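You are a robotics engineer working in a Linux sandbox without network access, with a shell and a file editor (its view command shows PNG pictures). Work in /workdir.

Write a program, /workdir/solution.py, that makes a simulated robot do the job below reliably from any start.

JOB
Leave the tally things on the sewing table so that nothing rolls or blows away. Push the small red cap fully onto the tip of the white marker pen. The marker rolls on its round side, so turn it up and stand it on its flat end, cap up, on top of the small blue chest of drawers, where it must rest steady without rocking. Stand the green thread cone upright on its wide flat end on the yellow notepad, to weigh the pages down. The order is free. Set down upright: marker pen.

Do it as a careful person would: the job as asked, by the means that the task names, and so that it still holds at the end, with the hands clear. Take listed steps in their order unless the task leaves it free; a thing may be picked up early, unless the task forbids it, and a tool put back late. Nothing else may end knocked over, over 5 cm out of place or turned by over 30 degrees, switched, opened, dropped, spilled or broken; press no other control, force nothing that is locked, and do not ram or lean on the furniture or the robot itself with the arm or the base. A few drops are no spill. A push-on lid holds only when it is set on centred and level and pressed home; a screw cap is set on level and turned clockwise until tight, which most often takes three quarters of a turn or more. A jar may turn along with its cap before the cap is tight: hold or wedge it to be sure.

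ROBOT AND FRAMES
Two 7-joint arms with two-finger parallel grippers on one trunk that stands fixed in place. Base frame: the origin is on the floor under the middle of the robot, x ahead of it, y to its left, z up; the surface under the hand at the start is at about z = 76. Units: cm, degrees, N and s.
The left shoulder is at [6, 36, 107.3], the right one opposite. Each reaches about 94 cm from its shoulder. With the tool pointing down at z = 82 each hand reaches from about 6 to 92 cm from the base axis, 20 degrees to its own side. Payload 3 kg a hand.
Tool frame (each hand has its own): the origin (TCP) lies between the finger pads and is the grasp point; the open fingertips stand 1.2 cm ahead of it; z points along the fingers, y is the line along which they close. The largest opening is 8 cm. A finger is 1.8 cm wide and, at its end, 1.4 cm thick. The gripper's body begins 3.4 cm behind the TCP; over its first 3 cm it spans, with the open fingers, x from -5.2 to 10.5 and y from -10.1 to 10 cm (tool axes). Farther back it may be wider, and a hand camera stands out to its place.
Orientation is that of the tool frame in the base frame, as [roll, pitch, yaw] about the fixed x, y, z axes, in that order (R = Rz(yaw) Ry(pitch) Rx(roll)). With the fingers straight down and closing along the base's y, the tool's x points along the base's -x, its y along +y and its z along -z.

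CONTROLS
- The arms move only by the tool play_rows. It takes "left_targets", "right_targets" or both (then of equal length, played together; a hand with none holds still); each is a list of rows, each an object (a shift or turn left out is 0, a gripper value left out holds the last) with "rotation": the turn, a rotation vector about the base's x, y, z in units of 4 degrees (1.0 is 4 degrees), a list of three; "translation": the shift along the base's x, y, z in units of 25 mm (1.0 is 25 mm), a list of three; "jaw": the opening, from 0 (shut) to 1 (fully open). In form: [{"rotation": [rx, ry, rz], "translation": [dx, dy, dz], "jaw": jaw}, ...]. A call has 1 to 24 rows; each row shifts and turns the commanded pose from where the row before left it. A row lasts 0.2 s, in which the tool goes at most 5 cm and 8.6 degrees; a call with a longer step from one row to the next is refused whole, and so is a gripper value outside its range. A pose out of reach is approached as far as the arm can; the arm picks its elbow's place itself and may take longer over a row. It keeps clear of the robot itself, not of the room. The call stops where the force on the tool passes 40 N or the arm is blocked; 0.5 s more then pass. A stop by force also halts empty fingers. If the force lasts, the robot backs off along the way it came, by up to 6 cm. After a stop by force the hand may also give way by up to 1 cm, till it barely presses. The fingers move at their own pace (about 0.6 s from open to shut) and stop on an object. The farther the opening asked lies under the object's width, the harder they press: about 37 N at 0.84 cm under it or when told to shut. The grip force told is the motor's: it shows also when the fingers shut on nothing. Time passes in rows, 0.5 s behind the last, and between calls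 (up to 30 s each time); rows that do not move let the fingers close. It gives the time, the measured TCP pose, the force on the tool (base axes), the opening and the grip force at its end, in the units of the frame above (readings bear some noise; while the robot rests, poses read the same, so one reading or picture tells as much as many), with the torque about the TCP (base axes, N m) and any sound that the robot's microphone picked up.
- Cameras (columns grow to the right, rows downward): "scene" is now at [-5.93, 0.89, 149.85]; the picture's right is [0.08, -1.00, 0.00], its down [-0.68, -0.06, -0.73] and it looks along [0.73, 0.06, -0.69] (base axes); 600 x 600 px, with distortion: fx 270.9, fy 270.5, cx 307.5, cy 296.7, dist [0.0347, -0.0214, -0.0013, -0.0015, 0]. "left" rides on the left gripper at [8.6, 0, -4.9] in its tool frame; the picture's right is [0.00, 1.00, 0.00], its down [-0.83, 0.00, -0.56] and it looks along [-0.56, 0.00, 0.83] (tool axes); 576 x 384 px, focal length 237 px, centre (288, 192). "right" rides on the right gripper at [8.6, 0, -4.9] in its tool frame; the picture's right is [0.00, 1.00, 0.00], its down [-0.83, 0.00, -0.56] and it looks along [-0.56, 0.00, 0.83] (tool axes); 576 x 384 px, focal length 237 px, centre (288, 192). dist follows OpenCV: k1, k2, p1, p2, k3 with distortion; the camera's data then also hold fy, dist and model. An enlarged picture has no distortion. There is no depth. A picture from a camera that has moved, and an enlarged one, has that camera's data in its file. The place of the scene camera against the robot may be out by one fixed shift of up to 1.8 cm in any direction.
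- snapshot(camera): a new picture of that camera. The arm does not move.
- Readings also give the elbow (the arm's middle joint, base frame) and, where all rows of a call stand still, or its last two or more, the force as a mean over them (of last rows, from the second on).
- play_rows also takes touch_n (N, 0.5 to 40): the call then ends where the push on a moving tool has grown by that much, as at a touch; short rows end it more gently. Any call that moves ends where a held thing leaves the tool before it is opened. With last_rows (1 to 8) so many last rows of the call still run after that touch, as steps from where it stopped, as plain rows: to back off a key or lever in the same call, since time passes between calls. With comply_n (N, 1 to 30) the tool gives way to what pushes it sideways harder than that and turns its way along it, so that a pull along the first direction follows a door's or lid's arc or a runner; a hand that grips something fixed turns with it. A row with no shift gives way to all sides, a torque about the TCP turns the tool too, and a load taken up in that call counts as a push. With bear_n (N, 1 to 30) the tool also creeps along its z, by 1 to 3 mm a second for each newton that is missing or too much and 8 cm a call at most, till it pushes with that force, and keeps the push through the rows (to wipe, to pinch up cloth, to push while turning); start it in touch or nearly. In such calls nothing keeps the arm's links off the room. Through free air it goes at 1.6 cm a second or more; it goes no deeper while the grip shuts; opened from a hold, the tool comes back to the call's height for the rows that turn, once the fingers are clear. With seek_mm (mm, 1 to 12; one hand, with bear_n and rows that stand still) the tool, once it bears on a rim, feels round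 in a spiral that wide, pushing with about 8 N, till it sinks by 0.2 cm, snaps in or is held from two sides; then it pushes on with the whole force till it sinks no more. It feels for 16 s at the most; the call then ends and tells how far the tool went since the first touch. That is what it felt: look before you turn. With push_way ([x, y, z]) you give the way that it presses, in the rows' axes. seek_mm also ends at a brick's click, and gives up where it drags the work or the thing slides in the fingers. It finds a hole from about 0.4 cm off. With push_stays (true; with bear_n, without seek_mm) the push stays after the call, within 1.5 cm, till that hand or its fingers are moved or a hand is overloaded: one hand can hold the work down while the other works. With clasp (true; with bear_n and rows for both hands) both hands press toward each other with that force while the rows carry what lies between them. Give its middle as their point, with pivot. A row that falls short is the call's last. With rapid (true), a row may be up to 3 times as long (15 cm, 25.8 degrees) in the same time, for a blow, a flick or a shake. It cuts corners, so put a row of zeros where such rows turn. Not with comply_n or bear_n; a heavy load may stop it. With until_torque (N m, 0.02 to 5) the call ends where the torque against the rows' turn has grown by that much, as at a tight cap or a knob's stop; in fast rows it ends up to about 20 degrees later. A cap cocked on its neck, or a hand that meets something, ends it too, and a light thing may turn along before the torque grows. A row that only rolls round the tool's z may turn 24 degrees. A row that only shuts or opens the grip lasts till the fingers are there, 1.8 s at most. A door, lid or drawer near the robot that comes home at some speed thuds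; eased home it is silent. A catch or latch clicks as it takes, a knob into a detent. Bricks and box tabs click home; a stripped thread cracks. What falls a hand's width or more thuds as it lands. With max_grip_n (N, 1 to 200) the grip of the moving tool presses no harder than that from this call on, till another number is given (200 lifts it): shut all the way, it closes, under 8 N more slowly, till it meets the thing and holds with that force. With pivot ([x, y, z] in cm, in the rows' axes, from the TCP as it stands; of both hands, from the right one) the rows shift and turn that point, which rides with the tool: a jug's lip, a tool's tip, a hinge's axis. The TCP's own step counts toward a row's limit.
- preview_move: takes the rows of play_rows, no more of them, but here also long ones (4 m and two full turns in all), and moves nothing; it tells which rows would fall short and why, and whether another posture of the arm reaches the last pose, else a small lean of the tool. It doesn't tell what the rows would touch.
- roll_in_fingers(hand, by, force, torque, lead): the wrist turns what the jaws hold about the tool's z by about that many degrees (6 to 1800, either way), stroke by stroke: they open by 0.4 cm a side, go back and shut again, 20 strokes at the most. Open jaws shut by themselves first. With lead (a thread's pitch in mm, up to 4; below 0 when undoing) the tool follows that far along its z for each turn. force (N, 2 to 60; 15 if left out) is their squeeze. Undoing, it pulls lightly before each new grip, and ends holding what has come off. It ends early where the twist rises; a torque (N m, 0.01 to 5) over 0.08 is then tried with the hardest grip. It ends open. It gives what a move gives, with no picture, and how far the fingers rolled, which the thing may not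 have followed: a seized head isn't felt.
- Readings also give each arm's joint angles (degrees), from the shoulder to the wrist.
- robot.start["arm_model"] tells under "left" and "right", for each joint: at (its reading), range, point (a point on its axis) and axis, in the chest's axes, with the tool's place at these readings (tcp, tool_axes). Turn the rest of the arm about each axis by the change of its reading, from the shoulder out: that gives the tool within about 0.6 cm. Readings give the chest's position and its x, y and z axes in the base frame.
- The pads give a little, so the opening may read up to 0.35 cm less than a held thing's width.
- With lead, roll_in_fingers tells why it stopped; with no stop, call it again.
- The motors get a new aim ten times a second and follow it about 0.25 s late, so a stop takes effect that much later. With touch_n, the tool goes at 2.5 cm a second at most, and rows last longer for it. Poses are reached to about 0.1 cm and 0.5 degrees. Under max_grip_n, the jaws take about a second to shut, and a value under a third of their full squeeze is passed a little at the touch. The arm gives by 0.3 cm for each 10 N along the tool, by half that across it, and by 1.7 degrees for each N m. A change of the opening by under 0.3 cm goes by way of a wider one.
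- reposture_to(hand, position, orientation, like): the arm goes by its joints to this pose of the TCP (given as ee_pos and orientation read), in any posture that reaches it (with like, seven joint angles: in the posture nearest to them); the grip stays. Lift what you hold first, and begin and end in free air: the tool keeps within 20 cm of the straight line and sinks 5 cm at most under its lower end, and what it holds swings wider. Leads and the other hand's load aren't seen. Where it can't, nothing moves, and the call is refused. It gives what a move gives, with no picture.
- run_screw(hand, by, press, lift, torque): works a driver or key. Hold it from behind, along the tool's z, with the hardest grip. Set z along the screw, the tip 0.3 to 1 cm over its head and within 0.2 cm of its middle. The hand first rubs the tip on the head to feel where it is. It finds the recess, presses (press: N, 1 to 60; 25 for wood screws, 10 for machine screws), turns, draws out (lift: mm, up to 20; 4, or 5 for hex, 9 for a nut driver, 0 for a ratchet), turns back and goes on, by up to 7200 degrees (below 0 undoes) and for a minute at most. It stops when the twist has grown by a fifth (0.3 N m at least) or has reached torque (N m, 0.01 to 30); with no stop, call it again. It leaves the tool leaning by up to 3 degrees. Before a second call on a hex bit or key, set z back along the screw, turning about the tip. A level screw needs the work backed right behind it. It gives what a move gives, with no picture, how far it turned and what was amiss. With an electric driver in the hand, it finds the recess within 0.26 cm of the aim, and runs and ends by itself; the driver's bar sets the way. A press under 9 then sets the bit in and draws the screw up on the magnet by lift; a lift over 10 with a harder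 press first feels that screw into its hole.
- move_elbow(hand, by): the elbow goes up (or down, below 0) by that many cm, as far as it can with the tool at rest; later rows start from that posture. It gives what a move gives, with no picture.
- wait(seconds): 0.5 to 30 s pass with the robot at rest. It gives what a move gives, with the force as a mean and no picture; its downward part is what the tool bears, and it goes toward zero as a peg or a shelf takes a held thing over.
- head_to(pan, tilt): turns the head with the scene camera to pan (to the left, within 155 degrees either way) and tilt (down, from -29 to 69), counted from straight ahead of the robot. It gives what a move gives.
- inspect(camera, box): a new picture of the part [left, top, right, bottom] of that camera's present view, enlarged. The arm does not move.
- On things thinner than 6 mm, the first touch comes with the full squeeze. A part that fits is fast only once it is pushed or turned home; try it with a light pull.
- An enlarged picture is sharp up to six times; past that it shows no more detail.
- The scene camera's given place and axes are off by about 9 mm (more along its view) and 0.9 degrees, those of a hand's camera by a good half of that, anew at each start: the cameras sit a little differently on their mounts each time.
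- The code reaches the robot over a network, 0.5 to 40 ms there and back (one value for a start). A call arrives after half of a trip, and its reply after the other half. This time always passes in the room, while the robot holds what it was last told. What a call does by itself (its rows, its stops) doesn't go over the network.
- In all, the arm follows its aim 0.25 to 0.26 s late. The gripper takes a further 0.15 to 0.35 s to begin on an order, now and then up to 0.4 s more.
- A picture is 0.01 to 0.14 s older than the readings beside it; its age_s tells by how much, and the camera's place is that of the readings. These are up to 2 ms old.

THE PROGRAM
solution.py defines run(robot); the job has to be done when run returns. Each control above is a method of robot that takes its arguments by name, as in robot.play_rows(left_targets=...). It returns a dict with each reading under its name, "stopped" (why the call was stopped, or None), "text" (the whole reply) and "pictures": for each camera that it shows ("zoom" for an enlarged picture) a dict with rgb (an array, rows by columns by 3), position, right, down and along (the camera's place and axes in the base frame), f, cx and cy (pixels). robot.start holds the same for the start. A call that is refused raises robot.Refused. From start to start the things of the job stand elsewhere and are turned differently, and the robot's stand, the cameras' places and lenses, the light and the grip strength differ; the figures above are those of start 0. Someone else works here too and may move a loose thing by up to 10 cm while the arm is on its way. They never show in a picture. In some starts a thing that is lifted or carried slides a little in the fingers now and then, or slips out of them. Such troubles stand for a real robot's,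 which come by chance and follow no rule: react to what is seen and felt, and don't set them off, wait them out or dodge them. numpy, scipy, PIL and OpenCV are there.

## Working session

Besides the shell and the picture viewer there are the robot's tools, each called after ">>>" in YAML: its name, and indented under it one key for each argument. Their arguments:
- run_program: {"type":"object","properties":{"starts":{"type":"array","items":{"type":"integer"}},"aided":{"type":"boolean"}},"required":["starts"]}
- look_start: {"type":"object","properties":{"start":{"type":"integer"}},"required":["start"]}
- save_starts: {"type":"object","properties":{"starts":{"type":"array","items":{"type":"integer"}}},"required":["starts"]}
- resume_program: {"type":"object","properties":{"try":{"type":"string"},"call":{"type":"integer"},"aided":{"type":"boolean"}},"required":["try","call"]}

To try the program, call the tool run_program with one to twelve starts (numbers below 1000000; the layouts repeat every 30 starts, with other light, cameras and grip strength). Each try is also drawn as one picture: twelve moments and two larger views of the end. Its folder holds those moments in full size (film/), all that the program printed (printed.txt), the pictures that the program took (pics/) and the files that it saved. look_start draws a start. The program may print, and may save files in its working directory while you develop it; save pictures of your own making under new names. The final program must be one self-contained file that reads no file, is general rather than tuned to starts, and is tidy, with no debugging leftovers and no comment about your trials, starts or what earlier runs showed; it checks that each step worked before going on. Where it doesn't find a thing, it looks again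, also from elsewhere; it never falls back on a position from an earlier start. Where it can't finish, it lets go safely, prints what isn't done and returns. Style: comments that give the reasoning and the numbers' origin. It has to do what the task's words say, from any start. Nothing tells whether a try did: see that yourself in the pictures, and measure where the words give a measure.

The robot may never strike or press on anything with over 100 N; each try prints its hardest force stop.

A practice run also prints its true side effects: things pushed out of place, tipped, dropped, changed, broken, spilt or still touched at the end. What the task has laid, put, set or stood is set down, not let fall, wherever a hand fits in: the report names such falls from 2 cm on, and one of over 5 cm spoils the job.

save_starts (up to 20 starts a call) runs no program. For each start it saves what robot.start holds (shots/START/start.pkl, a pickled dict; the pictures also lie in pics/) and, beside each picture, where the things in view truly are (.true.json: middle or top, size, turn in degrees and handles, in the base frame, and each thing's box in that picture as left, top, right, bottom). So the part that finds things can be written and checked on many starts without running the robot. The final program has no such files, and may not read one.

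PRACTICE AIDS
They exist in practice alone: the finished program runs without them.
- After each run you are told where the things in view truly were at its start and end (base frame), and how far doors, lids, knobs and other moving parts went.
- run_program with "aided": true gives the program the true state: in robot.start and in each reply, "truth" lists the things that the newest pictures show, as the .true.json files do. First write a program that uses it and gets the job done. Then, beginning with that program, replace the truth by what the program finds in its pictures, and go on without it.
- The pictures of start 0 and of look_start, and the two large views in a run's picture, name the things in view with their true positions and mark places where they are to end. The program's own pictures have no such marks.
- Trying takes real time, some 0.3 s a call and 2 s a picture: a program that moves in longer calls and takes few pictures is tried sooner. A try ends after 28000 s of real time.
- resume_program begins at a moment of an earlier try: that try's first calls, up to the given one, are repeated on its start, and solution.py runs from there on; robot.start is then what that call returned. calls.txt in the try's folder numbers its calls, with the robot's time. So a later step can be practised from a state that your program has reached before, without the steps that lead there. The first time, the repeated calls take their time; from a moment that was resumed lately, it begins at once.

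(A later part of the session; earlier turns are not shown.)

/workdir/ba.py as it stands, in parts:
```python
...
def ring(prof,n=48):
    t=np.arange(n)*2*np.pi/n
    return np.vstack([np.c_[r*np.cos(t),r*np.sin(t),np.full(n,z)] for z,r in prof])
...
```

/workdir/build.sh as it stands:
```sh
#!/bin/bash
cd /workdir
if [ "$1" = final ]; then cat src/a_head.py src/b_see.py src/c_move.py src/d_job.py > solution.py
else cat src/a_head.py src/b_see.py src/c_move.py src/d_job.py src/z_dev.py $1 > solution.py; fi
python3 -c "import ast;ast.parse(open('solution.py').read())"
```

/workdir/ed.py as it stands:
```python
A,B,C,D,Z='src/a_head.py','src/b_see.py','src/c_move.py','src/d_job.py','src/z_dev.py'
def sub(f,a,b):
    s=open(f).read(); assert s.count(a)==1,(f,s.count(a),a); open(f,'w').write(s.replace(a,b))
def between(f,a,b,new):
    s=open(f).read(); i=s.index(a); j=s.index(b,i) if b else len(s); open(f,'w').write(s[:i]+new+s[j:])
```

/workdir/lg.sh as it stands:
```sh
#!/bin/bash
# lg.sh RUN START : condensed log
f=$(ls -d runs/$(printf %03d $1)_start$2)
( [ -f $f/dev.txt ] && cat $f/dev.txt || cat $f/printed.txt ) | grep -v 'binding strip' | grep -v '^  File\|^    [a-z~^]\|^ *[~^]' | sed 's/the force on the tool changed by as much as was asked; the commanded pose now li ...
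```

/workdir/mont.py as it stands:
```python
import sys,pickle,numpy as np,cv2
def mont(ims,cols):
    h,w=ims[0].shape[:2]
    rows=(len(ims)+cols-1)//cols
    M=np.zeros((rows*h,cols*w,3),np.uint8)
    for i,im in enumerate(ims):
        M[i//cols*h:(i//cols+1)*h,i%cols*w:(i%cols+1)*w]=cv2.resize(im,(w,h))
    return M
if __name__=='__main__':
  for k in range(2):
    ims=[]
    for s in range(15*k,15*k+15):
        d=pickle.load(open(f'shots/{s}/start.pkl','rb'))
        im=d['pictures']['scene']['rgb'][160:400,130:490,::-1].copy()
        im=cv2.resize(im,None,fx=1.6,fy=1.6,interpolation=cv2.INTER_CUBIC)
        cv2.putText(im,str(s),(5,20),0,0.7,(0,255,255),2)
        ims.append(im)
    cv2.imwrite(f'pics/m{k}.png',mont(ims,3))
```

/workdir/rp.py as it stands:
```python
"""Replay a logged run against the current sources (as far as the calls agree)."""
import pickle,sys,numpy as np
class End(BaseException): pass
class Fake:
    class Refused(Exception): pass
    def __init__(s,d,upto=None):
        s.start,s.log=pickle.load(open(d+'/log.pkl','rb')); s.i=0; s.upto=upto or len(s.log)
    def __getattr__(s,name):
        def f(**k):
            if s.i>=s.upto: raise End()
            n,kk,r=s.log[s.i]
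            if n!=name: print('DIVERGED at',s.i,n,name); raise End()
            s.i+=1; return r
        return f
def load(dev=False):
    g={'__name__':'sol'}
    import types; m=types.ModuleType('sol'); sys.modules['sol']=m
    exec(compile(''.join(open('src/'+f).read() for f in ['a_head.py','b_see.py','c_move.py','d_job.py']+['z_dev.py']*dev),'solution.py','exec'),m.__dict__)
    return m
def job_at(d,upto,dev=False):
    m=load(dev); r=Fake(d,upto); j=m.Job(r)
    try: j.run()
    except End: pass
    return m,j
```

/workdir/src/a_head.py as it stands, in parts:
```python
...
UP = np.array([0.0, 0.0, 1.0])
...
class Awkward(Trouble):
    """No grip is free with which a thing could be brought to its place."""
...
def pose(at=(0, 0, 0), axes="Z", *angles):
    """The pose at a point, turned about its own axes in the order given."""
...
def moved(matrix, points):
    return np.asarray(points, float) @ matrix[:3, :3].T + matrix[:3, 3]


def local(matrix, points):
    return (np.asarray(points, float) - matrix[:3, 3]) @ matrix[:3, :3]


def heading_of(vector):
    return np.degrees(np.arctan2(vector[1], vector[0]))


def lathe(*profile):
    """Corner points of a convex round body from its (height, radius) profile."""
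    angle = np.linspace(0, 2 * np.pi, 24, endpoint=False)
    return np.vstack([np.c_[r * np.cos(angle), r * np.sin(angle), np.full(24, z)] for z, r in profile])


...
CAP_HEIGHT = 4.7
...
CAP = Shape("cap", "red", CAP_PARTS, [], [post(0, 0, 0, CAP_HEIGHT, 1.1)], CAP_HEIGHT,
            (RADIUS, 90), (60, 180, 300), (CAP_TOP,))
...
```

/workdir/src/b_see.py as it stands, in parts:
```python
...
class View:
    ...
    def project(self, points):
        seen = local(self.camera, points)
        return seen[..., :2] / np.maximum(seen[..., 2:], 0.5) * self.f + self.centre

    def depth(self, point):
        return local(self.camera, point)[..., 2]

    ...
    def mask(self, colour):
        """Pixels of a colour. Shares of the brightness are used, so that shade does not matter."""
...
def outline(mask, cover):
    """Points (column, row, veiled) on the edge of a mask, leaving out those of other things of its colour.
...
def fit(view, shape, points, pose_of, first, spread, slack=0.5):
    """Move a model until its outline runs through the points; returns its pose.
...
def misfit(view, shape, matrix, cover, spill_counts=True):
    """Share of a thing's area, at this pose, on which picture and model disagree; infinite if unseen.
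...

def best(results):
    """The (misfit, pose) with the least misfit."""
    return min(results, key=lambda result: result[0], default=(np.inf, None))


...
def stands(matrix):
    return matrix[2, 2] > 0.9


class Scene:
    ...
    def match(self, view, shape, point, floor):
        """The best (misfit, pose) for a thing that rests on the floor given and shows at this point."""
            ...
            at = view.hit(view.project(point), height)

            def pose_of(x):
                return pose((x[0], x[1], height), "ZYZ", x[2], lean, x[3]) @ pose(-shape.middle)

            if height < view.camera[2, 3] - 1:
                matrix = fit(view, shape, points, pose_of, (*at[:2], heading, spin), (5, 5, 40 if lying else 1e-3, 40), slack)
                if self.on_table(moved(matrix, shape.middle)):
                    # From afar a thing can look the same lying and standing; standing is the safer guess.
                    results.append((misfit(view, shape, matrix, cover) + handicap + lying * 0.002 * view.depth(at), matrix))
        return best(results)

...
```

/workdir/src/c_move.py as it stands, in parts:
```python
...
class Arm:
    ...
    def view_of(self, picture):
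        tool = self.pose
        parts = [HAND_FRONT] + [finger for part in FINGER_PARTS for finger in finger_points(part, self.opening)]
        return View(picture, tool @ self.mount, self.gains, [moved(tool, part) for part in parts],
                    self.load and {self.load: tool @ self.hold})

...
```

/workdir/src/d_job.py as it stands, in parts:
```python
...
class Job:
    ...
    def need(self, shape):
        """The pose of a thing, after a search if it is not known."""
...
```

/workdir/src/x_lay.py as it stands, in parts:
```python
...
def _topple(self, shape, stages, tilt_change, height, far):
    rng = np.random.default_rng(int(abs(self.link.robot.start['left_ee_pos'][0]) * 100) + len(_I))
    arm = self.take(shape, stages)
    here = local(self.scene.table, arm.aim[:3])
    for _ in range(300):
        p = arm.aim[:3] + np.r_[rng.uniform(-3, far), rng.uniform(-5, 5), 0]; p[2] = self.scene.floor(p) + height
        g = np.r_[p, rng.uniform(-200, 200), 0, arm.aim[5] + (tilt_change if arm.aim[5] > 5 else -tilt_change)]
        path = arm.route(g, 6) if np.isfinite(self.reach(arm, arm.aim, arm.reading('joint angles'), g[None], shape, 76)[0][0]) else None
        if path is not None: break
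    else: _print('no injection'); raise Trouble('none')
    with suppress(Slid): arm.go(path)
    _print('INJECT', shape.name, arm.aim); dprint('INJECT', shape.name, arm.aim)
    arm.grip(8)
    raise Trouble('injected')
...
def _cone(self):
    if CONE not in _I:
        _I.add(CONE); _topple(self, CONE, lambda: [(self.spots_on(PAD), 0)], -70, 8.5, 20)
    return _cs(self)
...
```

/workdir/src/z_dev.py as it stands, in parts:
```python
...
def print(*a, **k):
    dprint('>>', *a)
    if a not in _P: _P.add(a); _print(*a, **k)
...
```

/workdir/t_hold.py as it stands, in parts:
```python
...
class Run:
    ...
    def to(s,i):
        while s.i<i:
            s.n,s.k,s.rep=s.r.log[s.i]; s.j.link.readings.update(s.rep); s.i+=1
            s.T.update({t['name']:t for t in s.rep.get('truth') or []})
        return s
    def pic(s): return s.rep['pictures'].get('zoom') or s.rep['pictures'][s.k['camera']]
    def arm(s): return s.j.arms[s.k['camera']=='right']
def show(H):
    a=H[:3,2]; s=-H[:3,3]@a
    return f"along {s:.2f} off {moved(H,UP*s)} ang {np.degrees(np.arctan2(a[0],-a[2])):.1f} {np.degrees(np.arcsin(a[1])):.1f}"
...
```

```bash
cd /workdir; cat > t_end.py <<'E'
"""which end of a lying cap is which"""
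from t_hold import *
import re
def face(view,M,z):
    a=np.linspace(0,2*np.pi,16,endpoint=False); out=[]
    for r in (0.0,0.25,0.72):
        p=view.project(moved(M,np.c_[r*np.cos(a),r*np.sin(a),np.full(16,z)]))
        out.append(map_coordinates(view.image[...,0],p.T[::-1]-.5,order=1))
    return np.median(np.r_[out[0],out[1]])/np.median(out[2])
for d in sys.argv[1:]:
    R=Run('runs/'+d); txt=open(f'runs/{d}/dev.txt').read()
    for c in [int(x) for x in re.findall(r'#(\d+) focus \S+ cap \w+ err .*?/90 at',txt)]:
        R.to(c); arm=R.arm(); v=arm.view_of(R.pic()); t=R.T['marker cap']; sc=R.j.scene; pt=np.array(t['centre'])
        res=[]
        for flip in (0,180):
            cover=sc.cover(v,CAP,pt); P=outline(v.mask('red'),cover); rs=[]
            for spin in (0,60,120,180,240,300):
                po=lambda x:pose((x[0],x[1],76.9),'ZYZ',x[2],90,x[3])@pose(-CAP.middle)
                M=fit(v,CAP,P,po,(*pt[:2],t['yaw']+90+flip,spin),(5,5,40,40),.3); rs.append((misfit(v,CAP,M,cover),M))
            e,M=best(rs); cam=local(M,v.camera[:3,3]); end=0 if cam[2]<2.35 else CAP_HEIGHT
            res.append('%.3f %s cos %.2f ratio %.2f'%(e,'mouth' if end==0 else 'top  ',abs(cam[2]-end)/np.linalg.norm(cam-UP*end)*(1 if not 0<cam[2]<4.7 else -1),face(v,M,end)))
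        print(d,c,'d %.0f'%v.depth(pt),' | '.join(res))
E
OMP_NUM_THREADS=1 python3 t_end.py 026_start0 026_start1 026_start2 026_start3 026_start4 025_start32 019_start20 022_start1
```

```text
026_start0 221 d 21 0.019 top   cos 0.36 ratio 1.00 | 0.047 mouth cos 0.37 ratio 1.02
026_start0 223 d 15 0.026 top   cos 0.53 ratio 1.02 | 0.050 mouth cos 0.53 ratio 1.00
026_start0 225 d 10 0.049 top   cos 0.77 ratio 1.03 | 0.070 mouth cos 0.78 ratio 1.01
026_start1 188 d 20 0.021 top   cos 0.27 ratio 0.92 | 0.053 mouth cos 0.27 ratio 1.10
026_start1 190 d 15 0.030 top   cos 0.37 ratio 0.98 | 0.046 mouth cos 0.38 ratio 1.08
026_start1 192 d 10 0.081 top   cos 0.55 ratio 0.97 | 0.068 mouth cos 0.55 ratio 1.01
026_start2 125 d 20 0.037 mouth cos 0.41 ratio 0.98 | 0.033 top   cos 0.41 ratio 0.96
026_start2 127 d 15 0.027 mouth cos 0.59 ratio 0.99 | 0.023 top   cos 0.58 ratio 0.98
026_start2 129 d 10 0.034 mouth cos 0.84 ratio 1.04 | 0.041 top   cos 0.84 ratio 1.01
026_start3 158 d 20 0.020 top   cos 0.44 ratio 1.00 | 0.051 mouth cos 0.45 ratio 1.00
026_start3 160 d 15 0.018 top   cos 0.64 ratio 0.99 | 0.056 mouth cos 0.64 ratio 0.98
026_start3 162 d 10 0.060 top   cos 0.84 ratio 1.03 | 0.084 mouth cos 0.85 ratio 1.03
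026_start4 180 d 20 0.021 top   cos 0.27 ratio 0.97 | 0.052 mouth cos 0.28 ratio 0.98
026_start4 182 d 15 0.026 top   cos 0.39 ratio 0.96 | 0.039 mouth cos 0.40 ratio 0.94
026_start4 184 d 10 0.054 top   cos 0.54 ratio 1.03 | 0.040 mouth cos 0.55 ratio 0.96
026_start4 189 d 21 0.025 mouth cos 0.23 ratio 0.64 | 0.039 top   cos 0.22 ratio 0.82
026_start4 192 d 20 0.025 top   cos 0.26 ratio 0.98 | 0.048 mouth cos 0.26 ratio 0.99
026_start4 194 d 15 0.019 top   cos 0.38 ratio 0.97 | 0.045 mouth cos 0.39 ratio 0.97
026_start4 196 d 10 0.042 top   cos 0.55 ratio 1.04 | 0.034 mouth cos 0.56 ratio 0.99
026_start4 201 d 21 0.024 mouth cos 0.23 ratio 0.65 | 0.043 top   cos 0.23 ratio 0.84
026_start4 204 d 20 0.023 top   cos 0.26 ratio 1.00 | 0.054 mouth cos 0.27 ratio 0.98
026_start4 206 d 15 0.027 top   cos 0.38 ratio 0.97 | 0.037 mouth cos 0.39 ratio 0.96
026_start4 208 d 10 0.044 top   cos 0.54 ratio 1.04 | 0.031 mouth cos 0.55 ratio 0.97
025_start32 86 d 20 0.024 mouth cos 0.41 ratio 1.04 | 0.022 top   cos 0.41 ratio 0.97
025_start32 88 d 16 0.038 mouth cos 0.55 ratio 1.02 | 0.035 top   cos 0.55 ratio 0.95
025_start32 90 d 11 0.058 mouth cos 0.68 ratio 1.01 | 0.051 top   cos 0.68 ratio 0.98
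019_start20 104 d 20 0.023 top   cos 0.36 ratio 0.97 | 0.047 mouth cos 0.36 ratio 1.03
019_start20 106 d 16 0.034 top   cos 0.51 ratio 1.01 | 0.047 mouth cos 0.52 ratio 0.99
019_start20 108 d 10 0.069 top   cos 0.75 ratio 1.02 | 0.084 mouth cos 0.76 ratio 1.01
019_start20 126 d 20 0.018 top   cos 0.37 ratio 0.92 | 0.044 mouth cos 0.37 ratio 0.93
019_start20 128 d 15 0.029 top   cos 0.53 ratio 0.96 | 0.057 mouth cos 0.53 ratio 0.95
019_start20 130 d 10 0.055 top   cos 0.78 ratio 0.99 | 0.058 mouth cos 0.79 ratio 0.99
```

```bash
cd /workdir; cat > /tmp/e16.py <<'E'
from ed import *
sub(B,'''def best(results):''','''def wrong_end(view, matrix):
    """Whether the cap's end that faces the camera belies a pose. Its outline is much the same either way round."""
    mouth = local(matrix, view.camera[:3, 3])[2] < CAP_HEIGHT / 2
    rings = [view.project(moved(matrix, lathe((0 if mouth else CAP_HEIGHT, radius)))) for radius in (0.2, 0.72)]
    middle, rim = (np.median(map_coordinates(view.image[..., 0], ring.T[::-1] - 0.5, order=1)) for ring in rings)
    return mouth != (middle < 0.88 * rim)       # the bore is a third darker than its rim, the top is even


def best(results):''')
sub(B,'''                    # From afar a thing can look the same lying and standing; standing is the safer guess.
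                    results.append((misfit(view, shape, matrix, cover) + handicap + lying * 0.002 * view.depth(at), matrix))
''','''                    if lying:   # from afar a thing can look the same lying and standing; standing is the safer guess
                        handicap += 0.002 * view.depth(at) + 0.06 * (shape is CAP and wrong_end(view, matrix))
                    results.append((misfit(view, shape, matrix, cover) + handicap, matrix))
''')
E
PYTHONPATH=.:$PYTHONPATH python3 /tmp/e16.py
cat > t_end2.py <<'E'
from t_hold import *
import re
for d in sys.argv[1:]:
    R=Run('runs/'+d); txt=open(f'runs/{d}/dev.txt').read(); o=[]
    for c in [int(x) for x in re.findall(r'#(\d+) focus \S+ cap \w+ err .*?/90 at',txt)]:
        R.to(c); arm=R.arm(); v=arm.view_of(R.pic()); t=R.T['marker cap']; sc=R.j.scene; pt=np.array(t['centre'])
        e,M=sc.match(v,CAP,pt,76); o.append('%d:%.0f(%.2f)'%(c,heading_of(M[:3,2]),e))
    print(d,*o)
E
OMP_NUM_THREADS=1 python3 t_end2.py 026_start0 026_start1 026_start2 026_start3 026_start4 025_start32 019_start20
```

```text
026_start0 221:145(0.07) 223:145(0.07) 225:145(0.08)
026_start1 188:132(0.07) 190:132(0.07) 192:132(0.11)
026_start2 125:85(0.08) 127:85(0.06) 129:85(0.06)
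026_start3 158:151(0.07) 160:150(0.06) 162:-29(0.17)
026_start4 180:-164(0.07) 182:-164(0.07) 184:-166(0.09) 189:-165(0.07) 192:-164(0.07) 194:-164(0.06) 196:-164(0.09) 201:-165(0.08) 204:-164(0.07) 206:-164(0.07) 208:-164(0.08)
025_start32 86:139(0.07) 88:140(0.08) 90:140(0.09)
019_start20 104:-53(0.07) 106:-53(0.07) 108:-53(0.10) 126:-152(0.07) 128:-152(0.07) 130:-152(0.09)
```

```bash
cd /workdir; cat src/x_lay.py > src/x_lay2.py; sed -i 's/if path is not None: break/if path is not None and self.scene.from_edge(p) > 9: break/; s/rng.uniform(-3, far)/rng.uniform(far - 8, far)/; s/-70, 8.5, 20/-70, 8.5, 26/' src/x_lay2.py; cat >> src/x_lay2.py <<'E'
_ap = Job.approach; _J = set()
def _approach(self, shape, stages):
    if shape not in _J and not stands(self.need(shape)):
        if stages(): raise Awkward(shape)
        _J.add(shape)
    return _ap(self, shape, stages)
Job.approach = _approach
E
./build.sh src/x_lay2.py
```

```text
(no output)
```

>>> run_program:
  starts: [6,7,8,9]
  aided: true

```text
start 6: the program ran to its end; ended at 478 s after 348 calls; force stops 0; side effects: none; picture: runs/027_start6/film.png
truly, at the start (base frame, cm): marker pen middle [66.9, 25.9, 76.9], turned 124.0 degrees; small parts chest middle [82.9, 10.3, 82.1], turned 5.0 degrees; green thread cone middle [62.8, -33.6, 82.0], turned -168.0 degrees; tally pad middle [86.7, -31.6, 76.4], turned 180.0 degrees; red thread cone middle [78.5, -9.0, 89.0], turned 180.0 degrees; marker cap middle [63.0, 14.8, 78.3], turned 180.0 degrees
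truly, at the end (base frame, cm): marker pen middle [77.8, 27.9, 82.1], turned -106.0 degrees; small parts chest middle [82.9, 10.3, 82.1], turned 5.0 degrees; green thread cone middle [87.1, -30.5, 82.8], turned 113.0 degrees; tally pad middle [86.7, -31.6, 76.4], turned 180.0 degrees; red thread cone middle [78.5, -9.0, 89.0], turned 180.0 degrees; marker cap middle [69.6, 16.2, 76.8], turned 164.0 degrees
truly, parts that move: handwheel turns from 0 (shut) to 360 (open) degrees: 0 at the start, 0 to 0 on the way, 0 at the end; bobbin winder latch turns from -35 (shut) to 10 (open) degrees: -35 at the start, -35 to -35 on the way, -35 at the end; reverse lever turns from 0 (shut) to 25 (open) degrees: -0 at the start, -0 to -0 on the way, -0 at the end; stitch length dial turns from -105 (shut) to 105 (open) degrees: -15 at the start, -15 to -15 on the way, -15 at the end
INJECT green cone [ 84.19 -28.86  85.3   25.78   0.   -25.  ]
Setback: injected.
Setback: no hand can take the green cone where it has to go.
Setback: no hand can take the marker pen where it has to go.
Setback: the marker pen does not show in the fingers as it should.
INJECT cap [  67.67   17.75   80.5  -151.67    0.     43.  ]
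Setback: no hand can take the cap where it has to go.
Setback: the cap has been moved.
Not done: the marker does not stand capped on the chest.
#36 SLIP green cone by [ 3.67 -0.41  3.98] z [85.7, -28.5, 79.4] tilt 95 open 0.01 F 29.2 t=42.5
#103 SLIP green cone by [-0.27  0.03  0.18] z [72.6, -31.6, 86.5] tilt 60 open 4.89 F 35.5 t=123.8
#215 SLIP cap by [-1.7   2.48  3.17] z [69.6, 16.2, 76.8] tilt 90 open 0.01 F 28.4 t=271.7

start 7: the program ran to its end; ended at 415 s after 308 calls; force stops 0; side effects: none; picture: runs/027_start7/film.png
truly, at the start (base frame, cm): marker pen middle [61.8, 25.9, 76.9], turned 124.0 degrees; small parts chest middle [80.4, 26.8, 82.1], turned -19.0 degrees; green thread cone middle [55.3, -21.8, 82.0], turned -85.0 degrees; tally pad middle [77.4, -36.1, 76.4], turned 98.0 degrees; red thread cone middle [73.5, -9.0, 89.0], turned -180.0 degrees; handwheel middle [88.3, 14.5, 96.2], turned to 0.0 degrees (shut 0.0, open 360.0); speed dial middle [93.9, 18.6, 103.7], turned to 0.0 degrees (shut -90.0, open 90.0); bobbin winder latch middle [93.3, 11.9, 102.0], turned to -35.0 degrees (shut -35.0, open 10.0); marker cap middle [58.0, 14.8, 78.3], turned -180.0 degrees; bobbin winder spindle middle [96.5, 12.4, 101.4], turned to 0.0 degrees (shut 0.0, open 360.0); stitch length dial middle [96.5, 20.7, 92.8], turned to -15.0 degrees (shut -105.0, open 105.0); reverse lever middle [96.2, 21.1, 86.8], turned to -0.0 degrees (shut 0.0, open 25.0)
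truly, at the end (base frame, cm): marker pen middle [80.6, 26.7, 94.3], turned -94.0 degrees; small parts chest middle [80.4, 26.8, 82.1], turned -19.0 degrees; green thread cone middle [78.8, -35.7, 82.8], turned 128.0 degrees; tally pad middle [77.4, -36.1, 76.4], turned 98.0 degrees; marker cap middle [80.6, 26.8, 99.3], turned 7.0 degrees; red thread cone middle [73.5, -9.0, 89.0], turned -180.0 degrees; handwheel middle [88.3, 14.5, 96.2], turned to 0.0 degrees (shut 0.0, open 360.0); speed dial middle [93.9, 18.6, 103.7], turned to 0.0 degrees (shut -90.0, open 90.0); bobbin winder latch middle [93.3, 11.9, 102.0], turned to -35.0 degrees (shut -35.0, open 10.0); bobbin winder spindle middle [96.5, 12.4, 101.4], turned to 0.0 degrees (shut 0.0, open 360.0); stitch length dial middle [96.5, 20.7, 92.8], turned to -15.0 degrees (shut -105.0, open 105.0)
truly, parts that move: handwheel turns from 0 (shut) to 360 (open) degrees: 0 at the start, 0 to 0 on the way, 0 at the end; speed dial turns from -90 (shut) to 90 (open) degrees: 0 at the start, 0 to 0 on the way, 0 at the end; bobbin winder latch turns from -35 (shut) to 10 (open) degrees: -35 at the start, -35 to -35 on the way, -35 at the end; bobbin winder spindle turns from 0 (shut) to 360 (open) degrees: 0 at the start, 0 to 0 on the way, 0 at the end; stitch length dial turns from -105 (shut) to 105 (open) degrees: -15 at the start, -15 to -15 on the way, -15 at the end; reverse lever turns from 0 (shut) to 25 (open) degrees: -0 at the start, -0 to -0 on the way, -0 at the end; lower parts drawer slides from 0 (shut) to 110 (open) mm: 0 at the start, 0 to 0 on the way, 0 at the end; upper parts drawer slides from 0 (shut) to 110 (open) mm: 0 at the start, 0 to 0 on the way, 0 at the end
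INJECT green cone [ 76.1  -20.49  84.5  164.18   0.   -10.  ]
Setback: injected.
Setback: no hand can take the green cone where it has to go.
Setback: the fingers shut to 6.2 cm, which is not the green cone's width.
Setback: the green cone does not show in the fingers as it should.
Setback: no hand can take the marker pen where it has to go.
Setback: the marker pen does not show in the fingers as it should.
INJECT cap [ 63.19  13.81  80.5    5.33   0.   -40.  ]
Setback: no hand can take the cap where it has to go.
Done.
#60 SLIP green cone by [ 2.77 -0.69  4.43] z [75.1, -19.6, 78.6] tilt 95 open 0.0 F 22.8 t=59.3
#95 MOVED green thread cone [74.4, -18.9, 82.1] 75.0 -> [75.1, -19.6, 78.6] 39.0 tilt 95 t=108.3
#226 SLIP cap by [ 1.38 -0.53  3.55] z [64.7, 13.3, 77.0] tilt 90 open 0.0 F 26.3 t=283.4

start 8: the program ran to its end; ended at 658 s after 459 calls; force stops 0; side effects: cone green tipped; picture: runs/027_start8/film.png
truly, at the start (base frame, cm): marker pen middle [61.9, 30.9, 76.9], turned 124.0 degrees; small parts chest middle [75.6, 13.1, 82.1], turned -67.0 degrees; green thread cone middle [58.7, -22.5, 82.0], turned 165.0 degrees; tally pad middle [78.3, -21.9, 76.4], turned 174.0 degrees; red thread cone middle [73.5, -4.0, 89.0], turned 180.0 degrees; marker cap middle [58.0, 19.8, 78.3], turned 180.0 degrees; upper parts drawer middle [75.9, 12.4, 83.7], slid to 0.0 (shut 0.0, open 11.0); handwheel middle [88.3, 19.5, 96.2], turned to 0.0 degrees (shut 0.0, open 360.0); lower parts drawer middle [75.9, 12.4, 77.9], slid to 0.0 (shut 0.0, open 11.0)
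truly, at the end (base frame, cm): marker pen middle [75.5, 13.5, 94.3], turned -44.0 degrees; small parts chest middle [75.6, 13.1, 82.1], turned -67.0 degrees; green thread cone middle [62.2, -16.5, 78.6], turned -45.0 degrees; tally pad middle [78.4, -21.9, 76.4], turned 174.0 degrees; red thread cone middle [73.5, -4.0, 89.0], turned 180.0 degrees; marker cap middle [75.4, 13.3, 99.3], turned 146.0 degrees; upper parts drawer middle [75.9, 12.4, 83.7], slid to 0.0 (shut 0.0, open 11.0); handwheel middle [88.3, 19.5, 96.2], turned to 0.0 degrees (shut 0.0, open 360.0); lower parts drawer middle [75.9, 12.4, 77.9], slid to 0.0 (shut 0.0, open 11.0); bobbin winder latch middle [93.3, 16.9, 102.0], turned to -35.0 degrees (shut -35.0, open 10.0)
truly, parts that move: upper parts drawer slides from 0 (shut) to 110 (open) mm: 0 at the start, 0 to 0 on the way, 0 at the end; handwheel turns from 0 (shut) to 360 (open) degrees: 0 at the start, 0 to 0 on the way, 0 at the end; lower parts drawer slides from 0 (shut) to 110 (open) mm: 0 at the start, 0 to 0 on the way, 0 at the end; reverse lever turns from 0 (shut) to 25 (open) degrees: -0 at the start, -0 to -0 on the way, -0 at the end; stitch length dial turns from -105 (shut) to 105 (open) degrees: -15 at the start, -15 to -15 on the way, -15 at the end; power switch turns from -40 (shut) to 40 (open) degrees: 40 at the start, 40 to 40 on the way, 40 at the end; bobbin winder latch turns from -35 (shut) to 10 (open) degrees: -35 at the start, -35 to -35 on the way, -35 at the end; bobbin winder spindle turns from 0 (shut) to 360 (open) degrees: 0 at the start, 0 to 0 on the way, 0 at the end
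INJECT green cone [ 80.2  -22.25  85.3  -44.68   0.   -25.  ]
Setback: injected.
Setback: no hand can take the green cone where it has to go.
Setback: the green cone does not show in the fingers as it should.
Setback: no hand can take the marker pen where it has to go.
INJECT cap [ 63.62  24.32  80.5  -17.22   0.   -10.  ]
Setback: no hand can take the cap where it has to go.
Not done: the cone does not stand on the notepad.
#32 SLIP green cone by [ 3.64 -0.69  3.8 ] z [80.8, -23.7, 79.4] tilt 95 open 0.0 F 33.2 t=39.7
#83 MOVED green thread cone [61.2, -19.3, 78.6] -78.0 -> [61.8, -18.3, 78.7] -59.0 tilt 96 t=109.5
#265 SLIP cap by [-1.41  5.    3.83] z [67.2, 28.6, 76.8] tilt 90 open 0.01 F 33.4 t=355.9

start 9: the program ran to its end; ended at 505 s after 360 calls; force stops 0; side effects: none; picture: runs/027_start9/film.png
truly, at the start (base frame, cm): marker pen middle [66.9, 30.9, 76.9], turned 124.0 degrees; small parts chest middle [85.0, 15.0, 82.1], turned -16.0 degrees; green thread cone middle [63.2, -25.9, 82.0], turned 117.0 degrees; tally pad middle [84.0, -24.2, 76.4], turned 16.0 degrees; marker cap middle [63.0, 19.8, 78.3], turned 180.0 degrees; red thread cone middle [78.5, -4.0, 89.0], turned 180.0 degrees
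truly, at the end (base frame, cm): marker pen middle [71.0, 30.6, 82.1], turned -94.0 degrees; small parts chest middle [85.0, 15.0, 82.1], turned -16.0 degrees; green thread cone middle [83.8, -25.4, 82.8], turned 38.0 degrees; tally pad middle [84.0, -24.2, 76.4], turned 16.0 degrees; red thread cone middle [78.5, -4.0, 89.0], turned 180.0 degrees; marker cap middle [72.4, 16.2, 76.8], turned 164.0 degrees
truly, parts that move: upper parts drawer slides from 0 (shut) to 110 (open) mm: 0 at the start, 0 to 0 on the way, 0 at the end; lower parts drawer slides from 0 (shut) to 110 (open) mm: 0 at the start, 0 to 0 on the way, 0 at the end; handwheel turns from 0 (shut) to 360 (open) degrees: 0 at the start, 0 to 0 on the way, 0 at the end; reverse lever turns from 0 (shut) to 25 (open) degrees: -0 at the start, -0 to -0 on the way, -0 at the end; stitch length dial turns from -105 (shut) to 105 (open) degrees: -15 at the start, -15 to -15 on the way, -15 at the end; bobbin winder latch turns from -35 (shut) to 10 (open) degrees: -35 at the start, -35 to -35 on the way, -35 at the end; power switch turns from -40 (shut) to 40 (open) degrees: 40 at the start, 40 to 40 on the way, 40 at the end; speed dial turns from -90 (shut) to 90 (open) degrees: 0 at the start, 0 to 0 on the way, 0 at the end
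INJECT green cone [ 85.85 -29.61  85.3  -71.92   0.   -25.  ]
Setback: injected.
Setback: no hand can take the green cone where it has to go.
Setback: no hand can take the marker pen where it has to go.
INJECT cap [  68.87   19.21   80.5  -129.23    0.     55.  ]
Setback: no hand can take the cap where it has to go.
Setback: the cap has been moved.
Not done: the marker does not stand capped on the chest.
#32 SLIP green cone by [ 3.69 -0.87  3.75] z [85.4, -31.1, 79.4] tilt 95 open 0.01 F 34.8 t=39.2
#206 SLIP cap by [-2.82  4.81  1.97] z [72.4, 16.2, 76.8] tilt 90 open 0.0 F 35.0 t=262.5
```

```bash
cd /workdir; echo == 6; ./lg.sh 27 6 150 | sed -n '/INJECT cap/,$p' | grep -v 'look \|peer\|recover' | head -32; echo == 9;  ./lg.sh 27 9 150 | sed -n '/INJECT cap/,$p' | grep -v 'look \|peer\|recover' | head -26
```

```text
== 6
INJECT cap [ 67.67 17.75 80.5 -151.67 0. 43. ]
>> Setback: injected.
 #215 SLIP cap by [-1.7 2.48 3.17] z [69.6, 16.2, 76.8] tilt 90 open 0.01 F 28.4 t=271.7
 #219 give_up_load 1.4s 
>> Setback: no hand can take the cap where it has to go.
 #219 plan 0.5s left cap []
 #219 plan 0.2s right cap []
 #220 travel 0.2s left #0 [ 68.19 14.72 103. -50. 0. 15. ] q [ 14 30 9 81 -12 83 -25] t=284.0
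 #222 plan 0.5s left cap []
 #222 plan 0.3s right cap []
 #222 plan 1.4s left marker pen [(90, 45), (75, 45), (105, 45), (120, 45), (135, 45), (90, 60)]
 #223 travel 0.2s left #0 [71.6 30.92 91. 90. 0. 45. ] q [-5 34 -1 97 52 66 54] t=293.0
 #225 focus 0.4s marker pen True [ 0.04 -0.05] tilt 0.0/0 at [71.6, 26.0, 82.1]
 #225 plan 1.1s left marker pen [(90, 45), (105, 45), (75, 45), (120, 45), (135, 45), (90, 60)]
 #226 travel 0.0s left #0 [71.64 30.9 87.95 90. 0. 45. ] q [-5 37 -1 97 52 64 52] t=296.1
 #227 focus 0.4s marker pen True [ 0.02 -0.05] tilt 0.0/0 at [71.6, 26.0, 82.1]
 #229 focus 0.4s marker pen True [ 0.01 -0.08] tilt 0.0/0 at [71.6, 26.0, 82.1]
 #233 check_hold 0.1s marker pen along 6.97 off [0.15 0.03 0.16] ang 45.7 0.1 clipy -0.99 open 1.68 [-0.03 -0.06 0.08] tilt 0.5/0 at [71.7, 25.9, 84.6
 #233 take 4.4s 
 #236 travel 0.0s left #0 [63.84 27.95 85.47 75. 0.08 45.65] q [ -4 33 1 107 47 67 41] t=308.1
 #237 check_hold 0.2s marker pen along 6.95 off [0.15 0.03 0.16] ang 45.8 0.1 clipy -1.00 open 1.68 [-0.02 -0.11 0.09] tilt 0.1/0 at [63.7, 28.0, 84.7
 #240 STOP stopped in row 15 (left hand): TOUCH []
 #245 focus 0.4s marker pen True [ 0. -0.06] tilt 0.0/0 at [63.7, 27.9, 82.1]
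 #245 set_down 1.2s 
#245 make_way 8.5s 
 #245 plan 0.1s left cap []
 #245 plan 0.1s right cap []
 #246 travel 0.1s left #0 [ 67.92 13.97 103. 0. 0. 15. ] q [12 31 8 78 1 85 19] t=323.1
 #248 plan 0.1s left cap []
 #248 plan 0.1s right cap []
>> Setback: no hand can take the cap where it has to go.
 #248 plan 0.1s left cap []
== 9
INJECT cap [ 68.87 19.21 80.5 -129.23 0. 55. ]
>> Setback: injected.
 #206 SLIP cap by [-2.82 4.81 1.97] z [72.4, 16.2, 76.8] tilt 90 open 0.0 F 35.0 t=262.5
 #210 give_up_load 1.3s 
>> Setback: no hand can take the cap where it has to go.
 #210 plan 0.2s left cap []
 #210 plan 0.1s right cap []
 #211 travel 0.1s left #0 [ 70.66 14.85 102.96 -50.1 -0.39 14.9 ] q [ 0 39 30 71 -24 89 -20] t=274.9
 #214 plan 0.3s left cap [(-143, 45)]
 #216 travel 0.6s left #0 [ 67.84 11.68 91.19 -143.11 0.21 45. ] q [ -1 32 33 109 -82 55 -59] t=284.4
 #218 focus 1.1s cap True [0.09 0.09 0.03] tilt 90.0/90 at [72.4, 16.2, 76.8]
 #218 plan 0.3s left cap [(-143, 45)]
 #219 travel 0.1s left #0 [ 67.73 11.64 82.23 -143.24 0.14 45. ] q [ 4 42 28 106 -90 54 -51] t=287.7
 #220 focus 1.0s cap True [0.07 0.07 0.02] tilt 90.0/90 at [72.4, 16.2, 76.8]
 #222 focus 1.1s cap True [0.07 0.06 0.01] tilt 90.0/90 at [72.4, 16.2, 76.8]
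>> Setback: the cap has been moved.
 #224 plan 0.0s left cap []
 #224 plan 0.0s right cap []
 #226 travel 0.7s left #0 [ 70.86 14.85 103.41 -50.15 -0.19 14.9 ] q [ 0 39 31 70 -24 90 -20] t=303.6
 #229 plan 0.0s left cap []
 #229 plan 0.0s right cap []
>> Setback: no hand can take the cap where it has to go.
 #229 plan 0.0s left cap []
 #229 plan 0.0s right cap []
 #230 travel 0.0s left #0 [ 70.81 14.9 103. -50. 0. 15. ] q [ 0 39 30 70 -24 90 -20] t=307.5
 #233 plan 0.0s left cap []
```

```bash
cd /workdir; echo == 8; ./lg.sh 27 8 170 | sed -n '/INJECT green/,$p' | grep -v 'look \|peer\|recover\|plan.*\[\]' | head -48
```

```text
== 8
INJECT green cone [ 80.2 -22.25 85.3 -44.68 0. -25. ]
>> Setback: injected.
 #32 SLIP green cone by [ 3.64 -0.69 3.8 ] z [80.8, -23.7, 79.4] tilt 95 open 0.0 F 33.2 t=39.7
 #35 give_up_load 0.3s 
>> Setback: no hand can take the green cone where it has to go.
 #35 plan 0.6s right green cone [(-43, 0), (137, 15), (137, 0), (-43, -15), (-43, 0), (-43, 0)]
 #36 travel 0.0s right #0 [ 80.63 -23.42 91. -43.17 0.] q [15 48 -8 69 7 63 50] t=47.0
 #38 focus 0.2s green cone True [-0.16 0.29 0.24] tilt 95.5/95 at [80.8, -23.7, 79.4]
 #38 plan 0.6s right green cone [(-43, 0), (137, 15), (137, 0), (-43, 0), (-43, 0), (-43, -15)]
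 #39 travel 0.0s right #0 [ 80.64 -23.41 87.24 -42.94 0.] q [15 52 -8 69 7 60 49] t=49.5
 #40 focus 0.3s green cone True [-0.16 0.25 0.24] tilt 95.5/95 at [80.8, -23.7, 79.4]
 #42 focus 0.2s green cone True [-0.15 0.43 0.24] tilt 95.5/95 at [80.8, -23.7, 79.4]
 #50 check_hold 0.7s green cone along 5.82 off [-0.08 0.03 0.76] ang 95.9 0.0 clipy 0.21 open 5.41 [-0.17 0.23 0.14] tilt 95.8/95 at [80.9, -23.4, 83.6]
 #50 take 3.0s 
 #66 travel 0.1s right #0 [ 60.85 -19.28 84.45 0. 0.] q [ 16 24 0 122 -1 33 18] t=74.1
 #71 STOP stopped in row 5 (right hand): TOUCH []
 #74 give_up_load 0.6s 
 #74 lay_anew 4.1s 
#74 make_way 4.1s 
 #74 plan 2.6s right green cone [(24, -25), (24, -12), (24, -25), (12, -25), (24, -5), (12, -12)]
 #75 travel 0.1s right #0 [ 55.72 -20.53 91. 23.74 0. -25. ] q [ 1 7 19 148 18 0 -22] t=96.4
 #77 focus 0.3s green cone True [-0.37 -0.07 0.24] tilt 95.5/95 at [61.2, -19.3, 78.6]
 #77 plan 2.5s right green cone [(24, -25), (24, -25), (24, -12), (12, -25), (24, -5), (12, -25)]
 #78 travel 0.0s right #0 [ 55.64 -20.6 85.55 24.3 0. -25. ] q [ 0 17 19 147 17 -9 -24] t=101.3
 #79 focus 0.3s green cone True [-0.54 -0.15 0.24] tilt 95.5/95 at [61.2, -19.3, 78.6]
 #81 focus 0.3s green cone True [-0.18 -0.23 0.24] tilt 95.5/95 at [61.2, -19.3, 78.6]
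 #83 MOVED green thread cone [61.2, -19.3, 78.6] -78.0 -> [61.8, -18.3, 78.7] -59.0 tilt 96 t=109.5
>> Setback: the green cone does not show in the fingers as it should.
 #96 STOP stopped in row 8 (right hand): TOUCH []
 #99 give_up_load 0.6s 
 #99 plan 2.3s right green cone [(41, -12), (29, -12), (29, -25), (17, -25), (29, -25), (41, -5)]
 #100 travel 0.0s right #0 [ 58.07 -20.16 91. 41.19 0. -12. ] q [ 5 10 11 136 8 24 -32] t=134.8
 #102 focus 0.3s green cone True [-0.33 -0.15 0.24] tilt 95.5/95 at [61.8, -18.4, 78.6]
 #102 plan 3.0s right green cone [(42, -12), (30, -12), (18, -25), (30, -25), (42, -5), (30, -25)]
 #103 travel 0.0s right #0 [ 58.02 -20.28 86.05 41.77 0. -12. ] q [ 6 17 11 136 7 17 -33] t=140.2
 #104 focus 0.2s green cone True [-0.31 -0.16 0.24] tilt 95.5/95 at [61.8, -18.4, 78.6]
 #106 focus 0.3s green cone True [-0.49 -0.26 0.24] tilt 95.5/95 at [61.8, -18.4, 78.6]
>> Setback: the green cone does not show in the fingers as it should.
 #121 STOP stopped in row 9 (right hand): TOUCH []
 #124 give_up_load 0.6s 
 #124 plan 1.8s right green cone [(38, -12), (50, -12), (26, -25), (26, -12), (38, -5), (50, -5)]
 #125 travel 0.0s right #0 [ 58.47 -19.77 91. 38.43 0. -12. ] q [ 6 11 11 135 6 23 -28] t=172.4
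 #127 focus 0.3s green cone True [-0.27 -0.2 0.24] tilt 95.5/95 at [62.1, -17.6, 78.6]
 #127 plan 2.2s right green cone [(38, -12), (50, -12), (26, -25), (26, -12), (38, -5), (50, -5)]
 #128 travel 0.0s right #0 [ 58.45 -19.8 86.05 38.27 0. -12. ] q [ 6 18 10 135 5 16 -28] t=176.7
 #129 focus 0.3s green cone True [-0.33 -0.2 0.24] tilt 95.5/95 at [62.1, -17.6, 78.6]
 #131 focus 0.2s green cone True [-0.06 -0.1 0.24] tilt 95.5/95 at [62.1, -17.6, 78.6]
>> Setback: the green cone does not show in the fingers as it should.
```

```bash
cd /workdir; python3 - <<'E'
import pickle,cv2
from mont import mont
ims=[]
for s,cs in ((8,(50,81,88,90)),(9,(218,222)),(6,(220,148)),(7,(160,))):
  st,log=pickle.load(open(f'runs/027_start{s}/log.pkl','rb'))
  for c in cs:
    while not log[c-1][2].get('pictures'): c+=1
    P=log[c-1][2]['pictures']; p=P.get('zoom') or list(P.values())[-1]
    im=cv2.resize(p['rgb'][...,::-1].copy(),(420,280),interpolation=cv2.INTER_AREA); cv2.putText(im,f'{s}:{c}',(5,20),0,.6,(0,255,255),2); ims.append(im)
cv2.imwrite('pics/show.png',mont(ims,3))
E
for s in 6 7; do ./lg.sh 27 $s 170 | grep -B4 'pen does not show' | cut -c1-140; done; ./lg.sh 27 7 170 | grep -B3 'cone does not show\|shut to' | cut -c1-140
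```

```text
 #136 plan 0.7s left marker pen [(-146, 30), (-146, 15), (-158, 15), (-146, 15), (34, -15), (-146, 30)]
 #137 travel 0.0s left #0 [ 63.95 23.89 83.75 -145.56 0. 30. ] q [ 11 26 1 124 -69 23 -71] t=165.1
 #138 focus 0.3s marker pen True [-0.02 -0.09] tilt 90.0/90 at [66.9, 25.9, 76.9]
 #140 focus 0.4s marker pen True [ 0.03 -0.] tilt 90.0/90 at [66.9, 25.9, 76.9]
>> Setback: the marker pen does not show in the fingers as it should.
 #150 plan 0.5s left marker pen [(-146, 30), (-146, 30), (-134, 30), (34, -15), (34, 0), (-146, 30)]
 #151 travel 0.0s left #0 [ 58.85 24. 83.75 -145.71 0. 30. ] q [ 7 20 6 132 -77 24 -62] t=182.0
 #152 focus 0.3s marker pen True [-0.01 0.02] tilt 90.0/90 at [61.8, 25.9, 76.9]
 #154 focus 0.3s marker pen True [0.06 0.07] tilt 90.0/90 at [61.8, 25.9, 76.9]
>> Setback: the marker pen does not show in the fingers as it should.
 #67 travel 0.0s right #0 [ 76.61 -20.95 86.21 140.12 0. -15. ] q [ -4 53 20 70 -5 69 -128] t=69.3
 #68 focus 0.3s green cone True [ 0.14 -0.26 0.24] tilt 95.5/95 at [75.1, -19.6, 78.6]
 #70 focus 0.2s green cone True [ 0.27 -0.23 0.24] tilt 95.5/95 at [75.1, -19.6, 78.6]
>> Setback: the fingers shut to 6.2 cm, which is not the green cone's width.
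--
 #78 travel 0.1s right #0 [ 77.98 -22.12 85.69 135.75 0. -25. ] q [ -5 63 22 53 0 81 -128] t=89.9
 #79 focus 0.3s green cone True [ 0.27 -0.28 0.24] tilt 95.5/95 at [74.8, -19.5, 78.6]
 #81 focus 0.3s green cone True [ 0.47 -0.41 0.24] tilt 95.5/95 at [74.8, -19.5, 78.6]
>> Setback: the green cone does not show in the fingers as it should.
```

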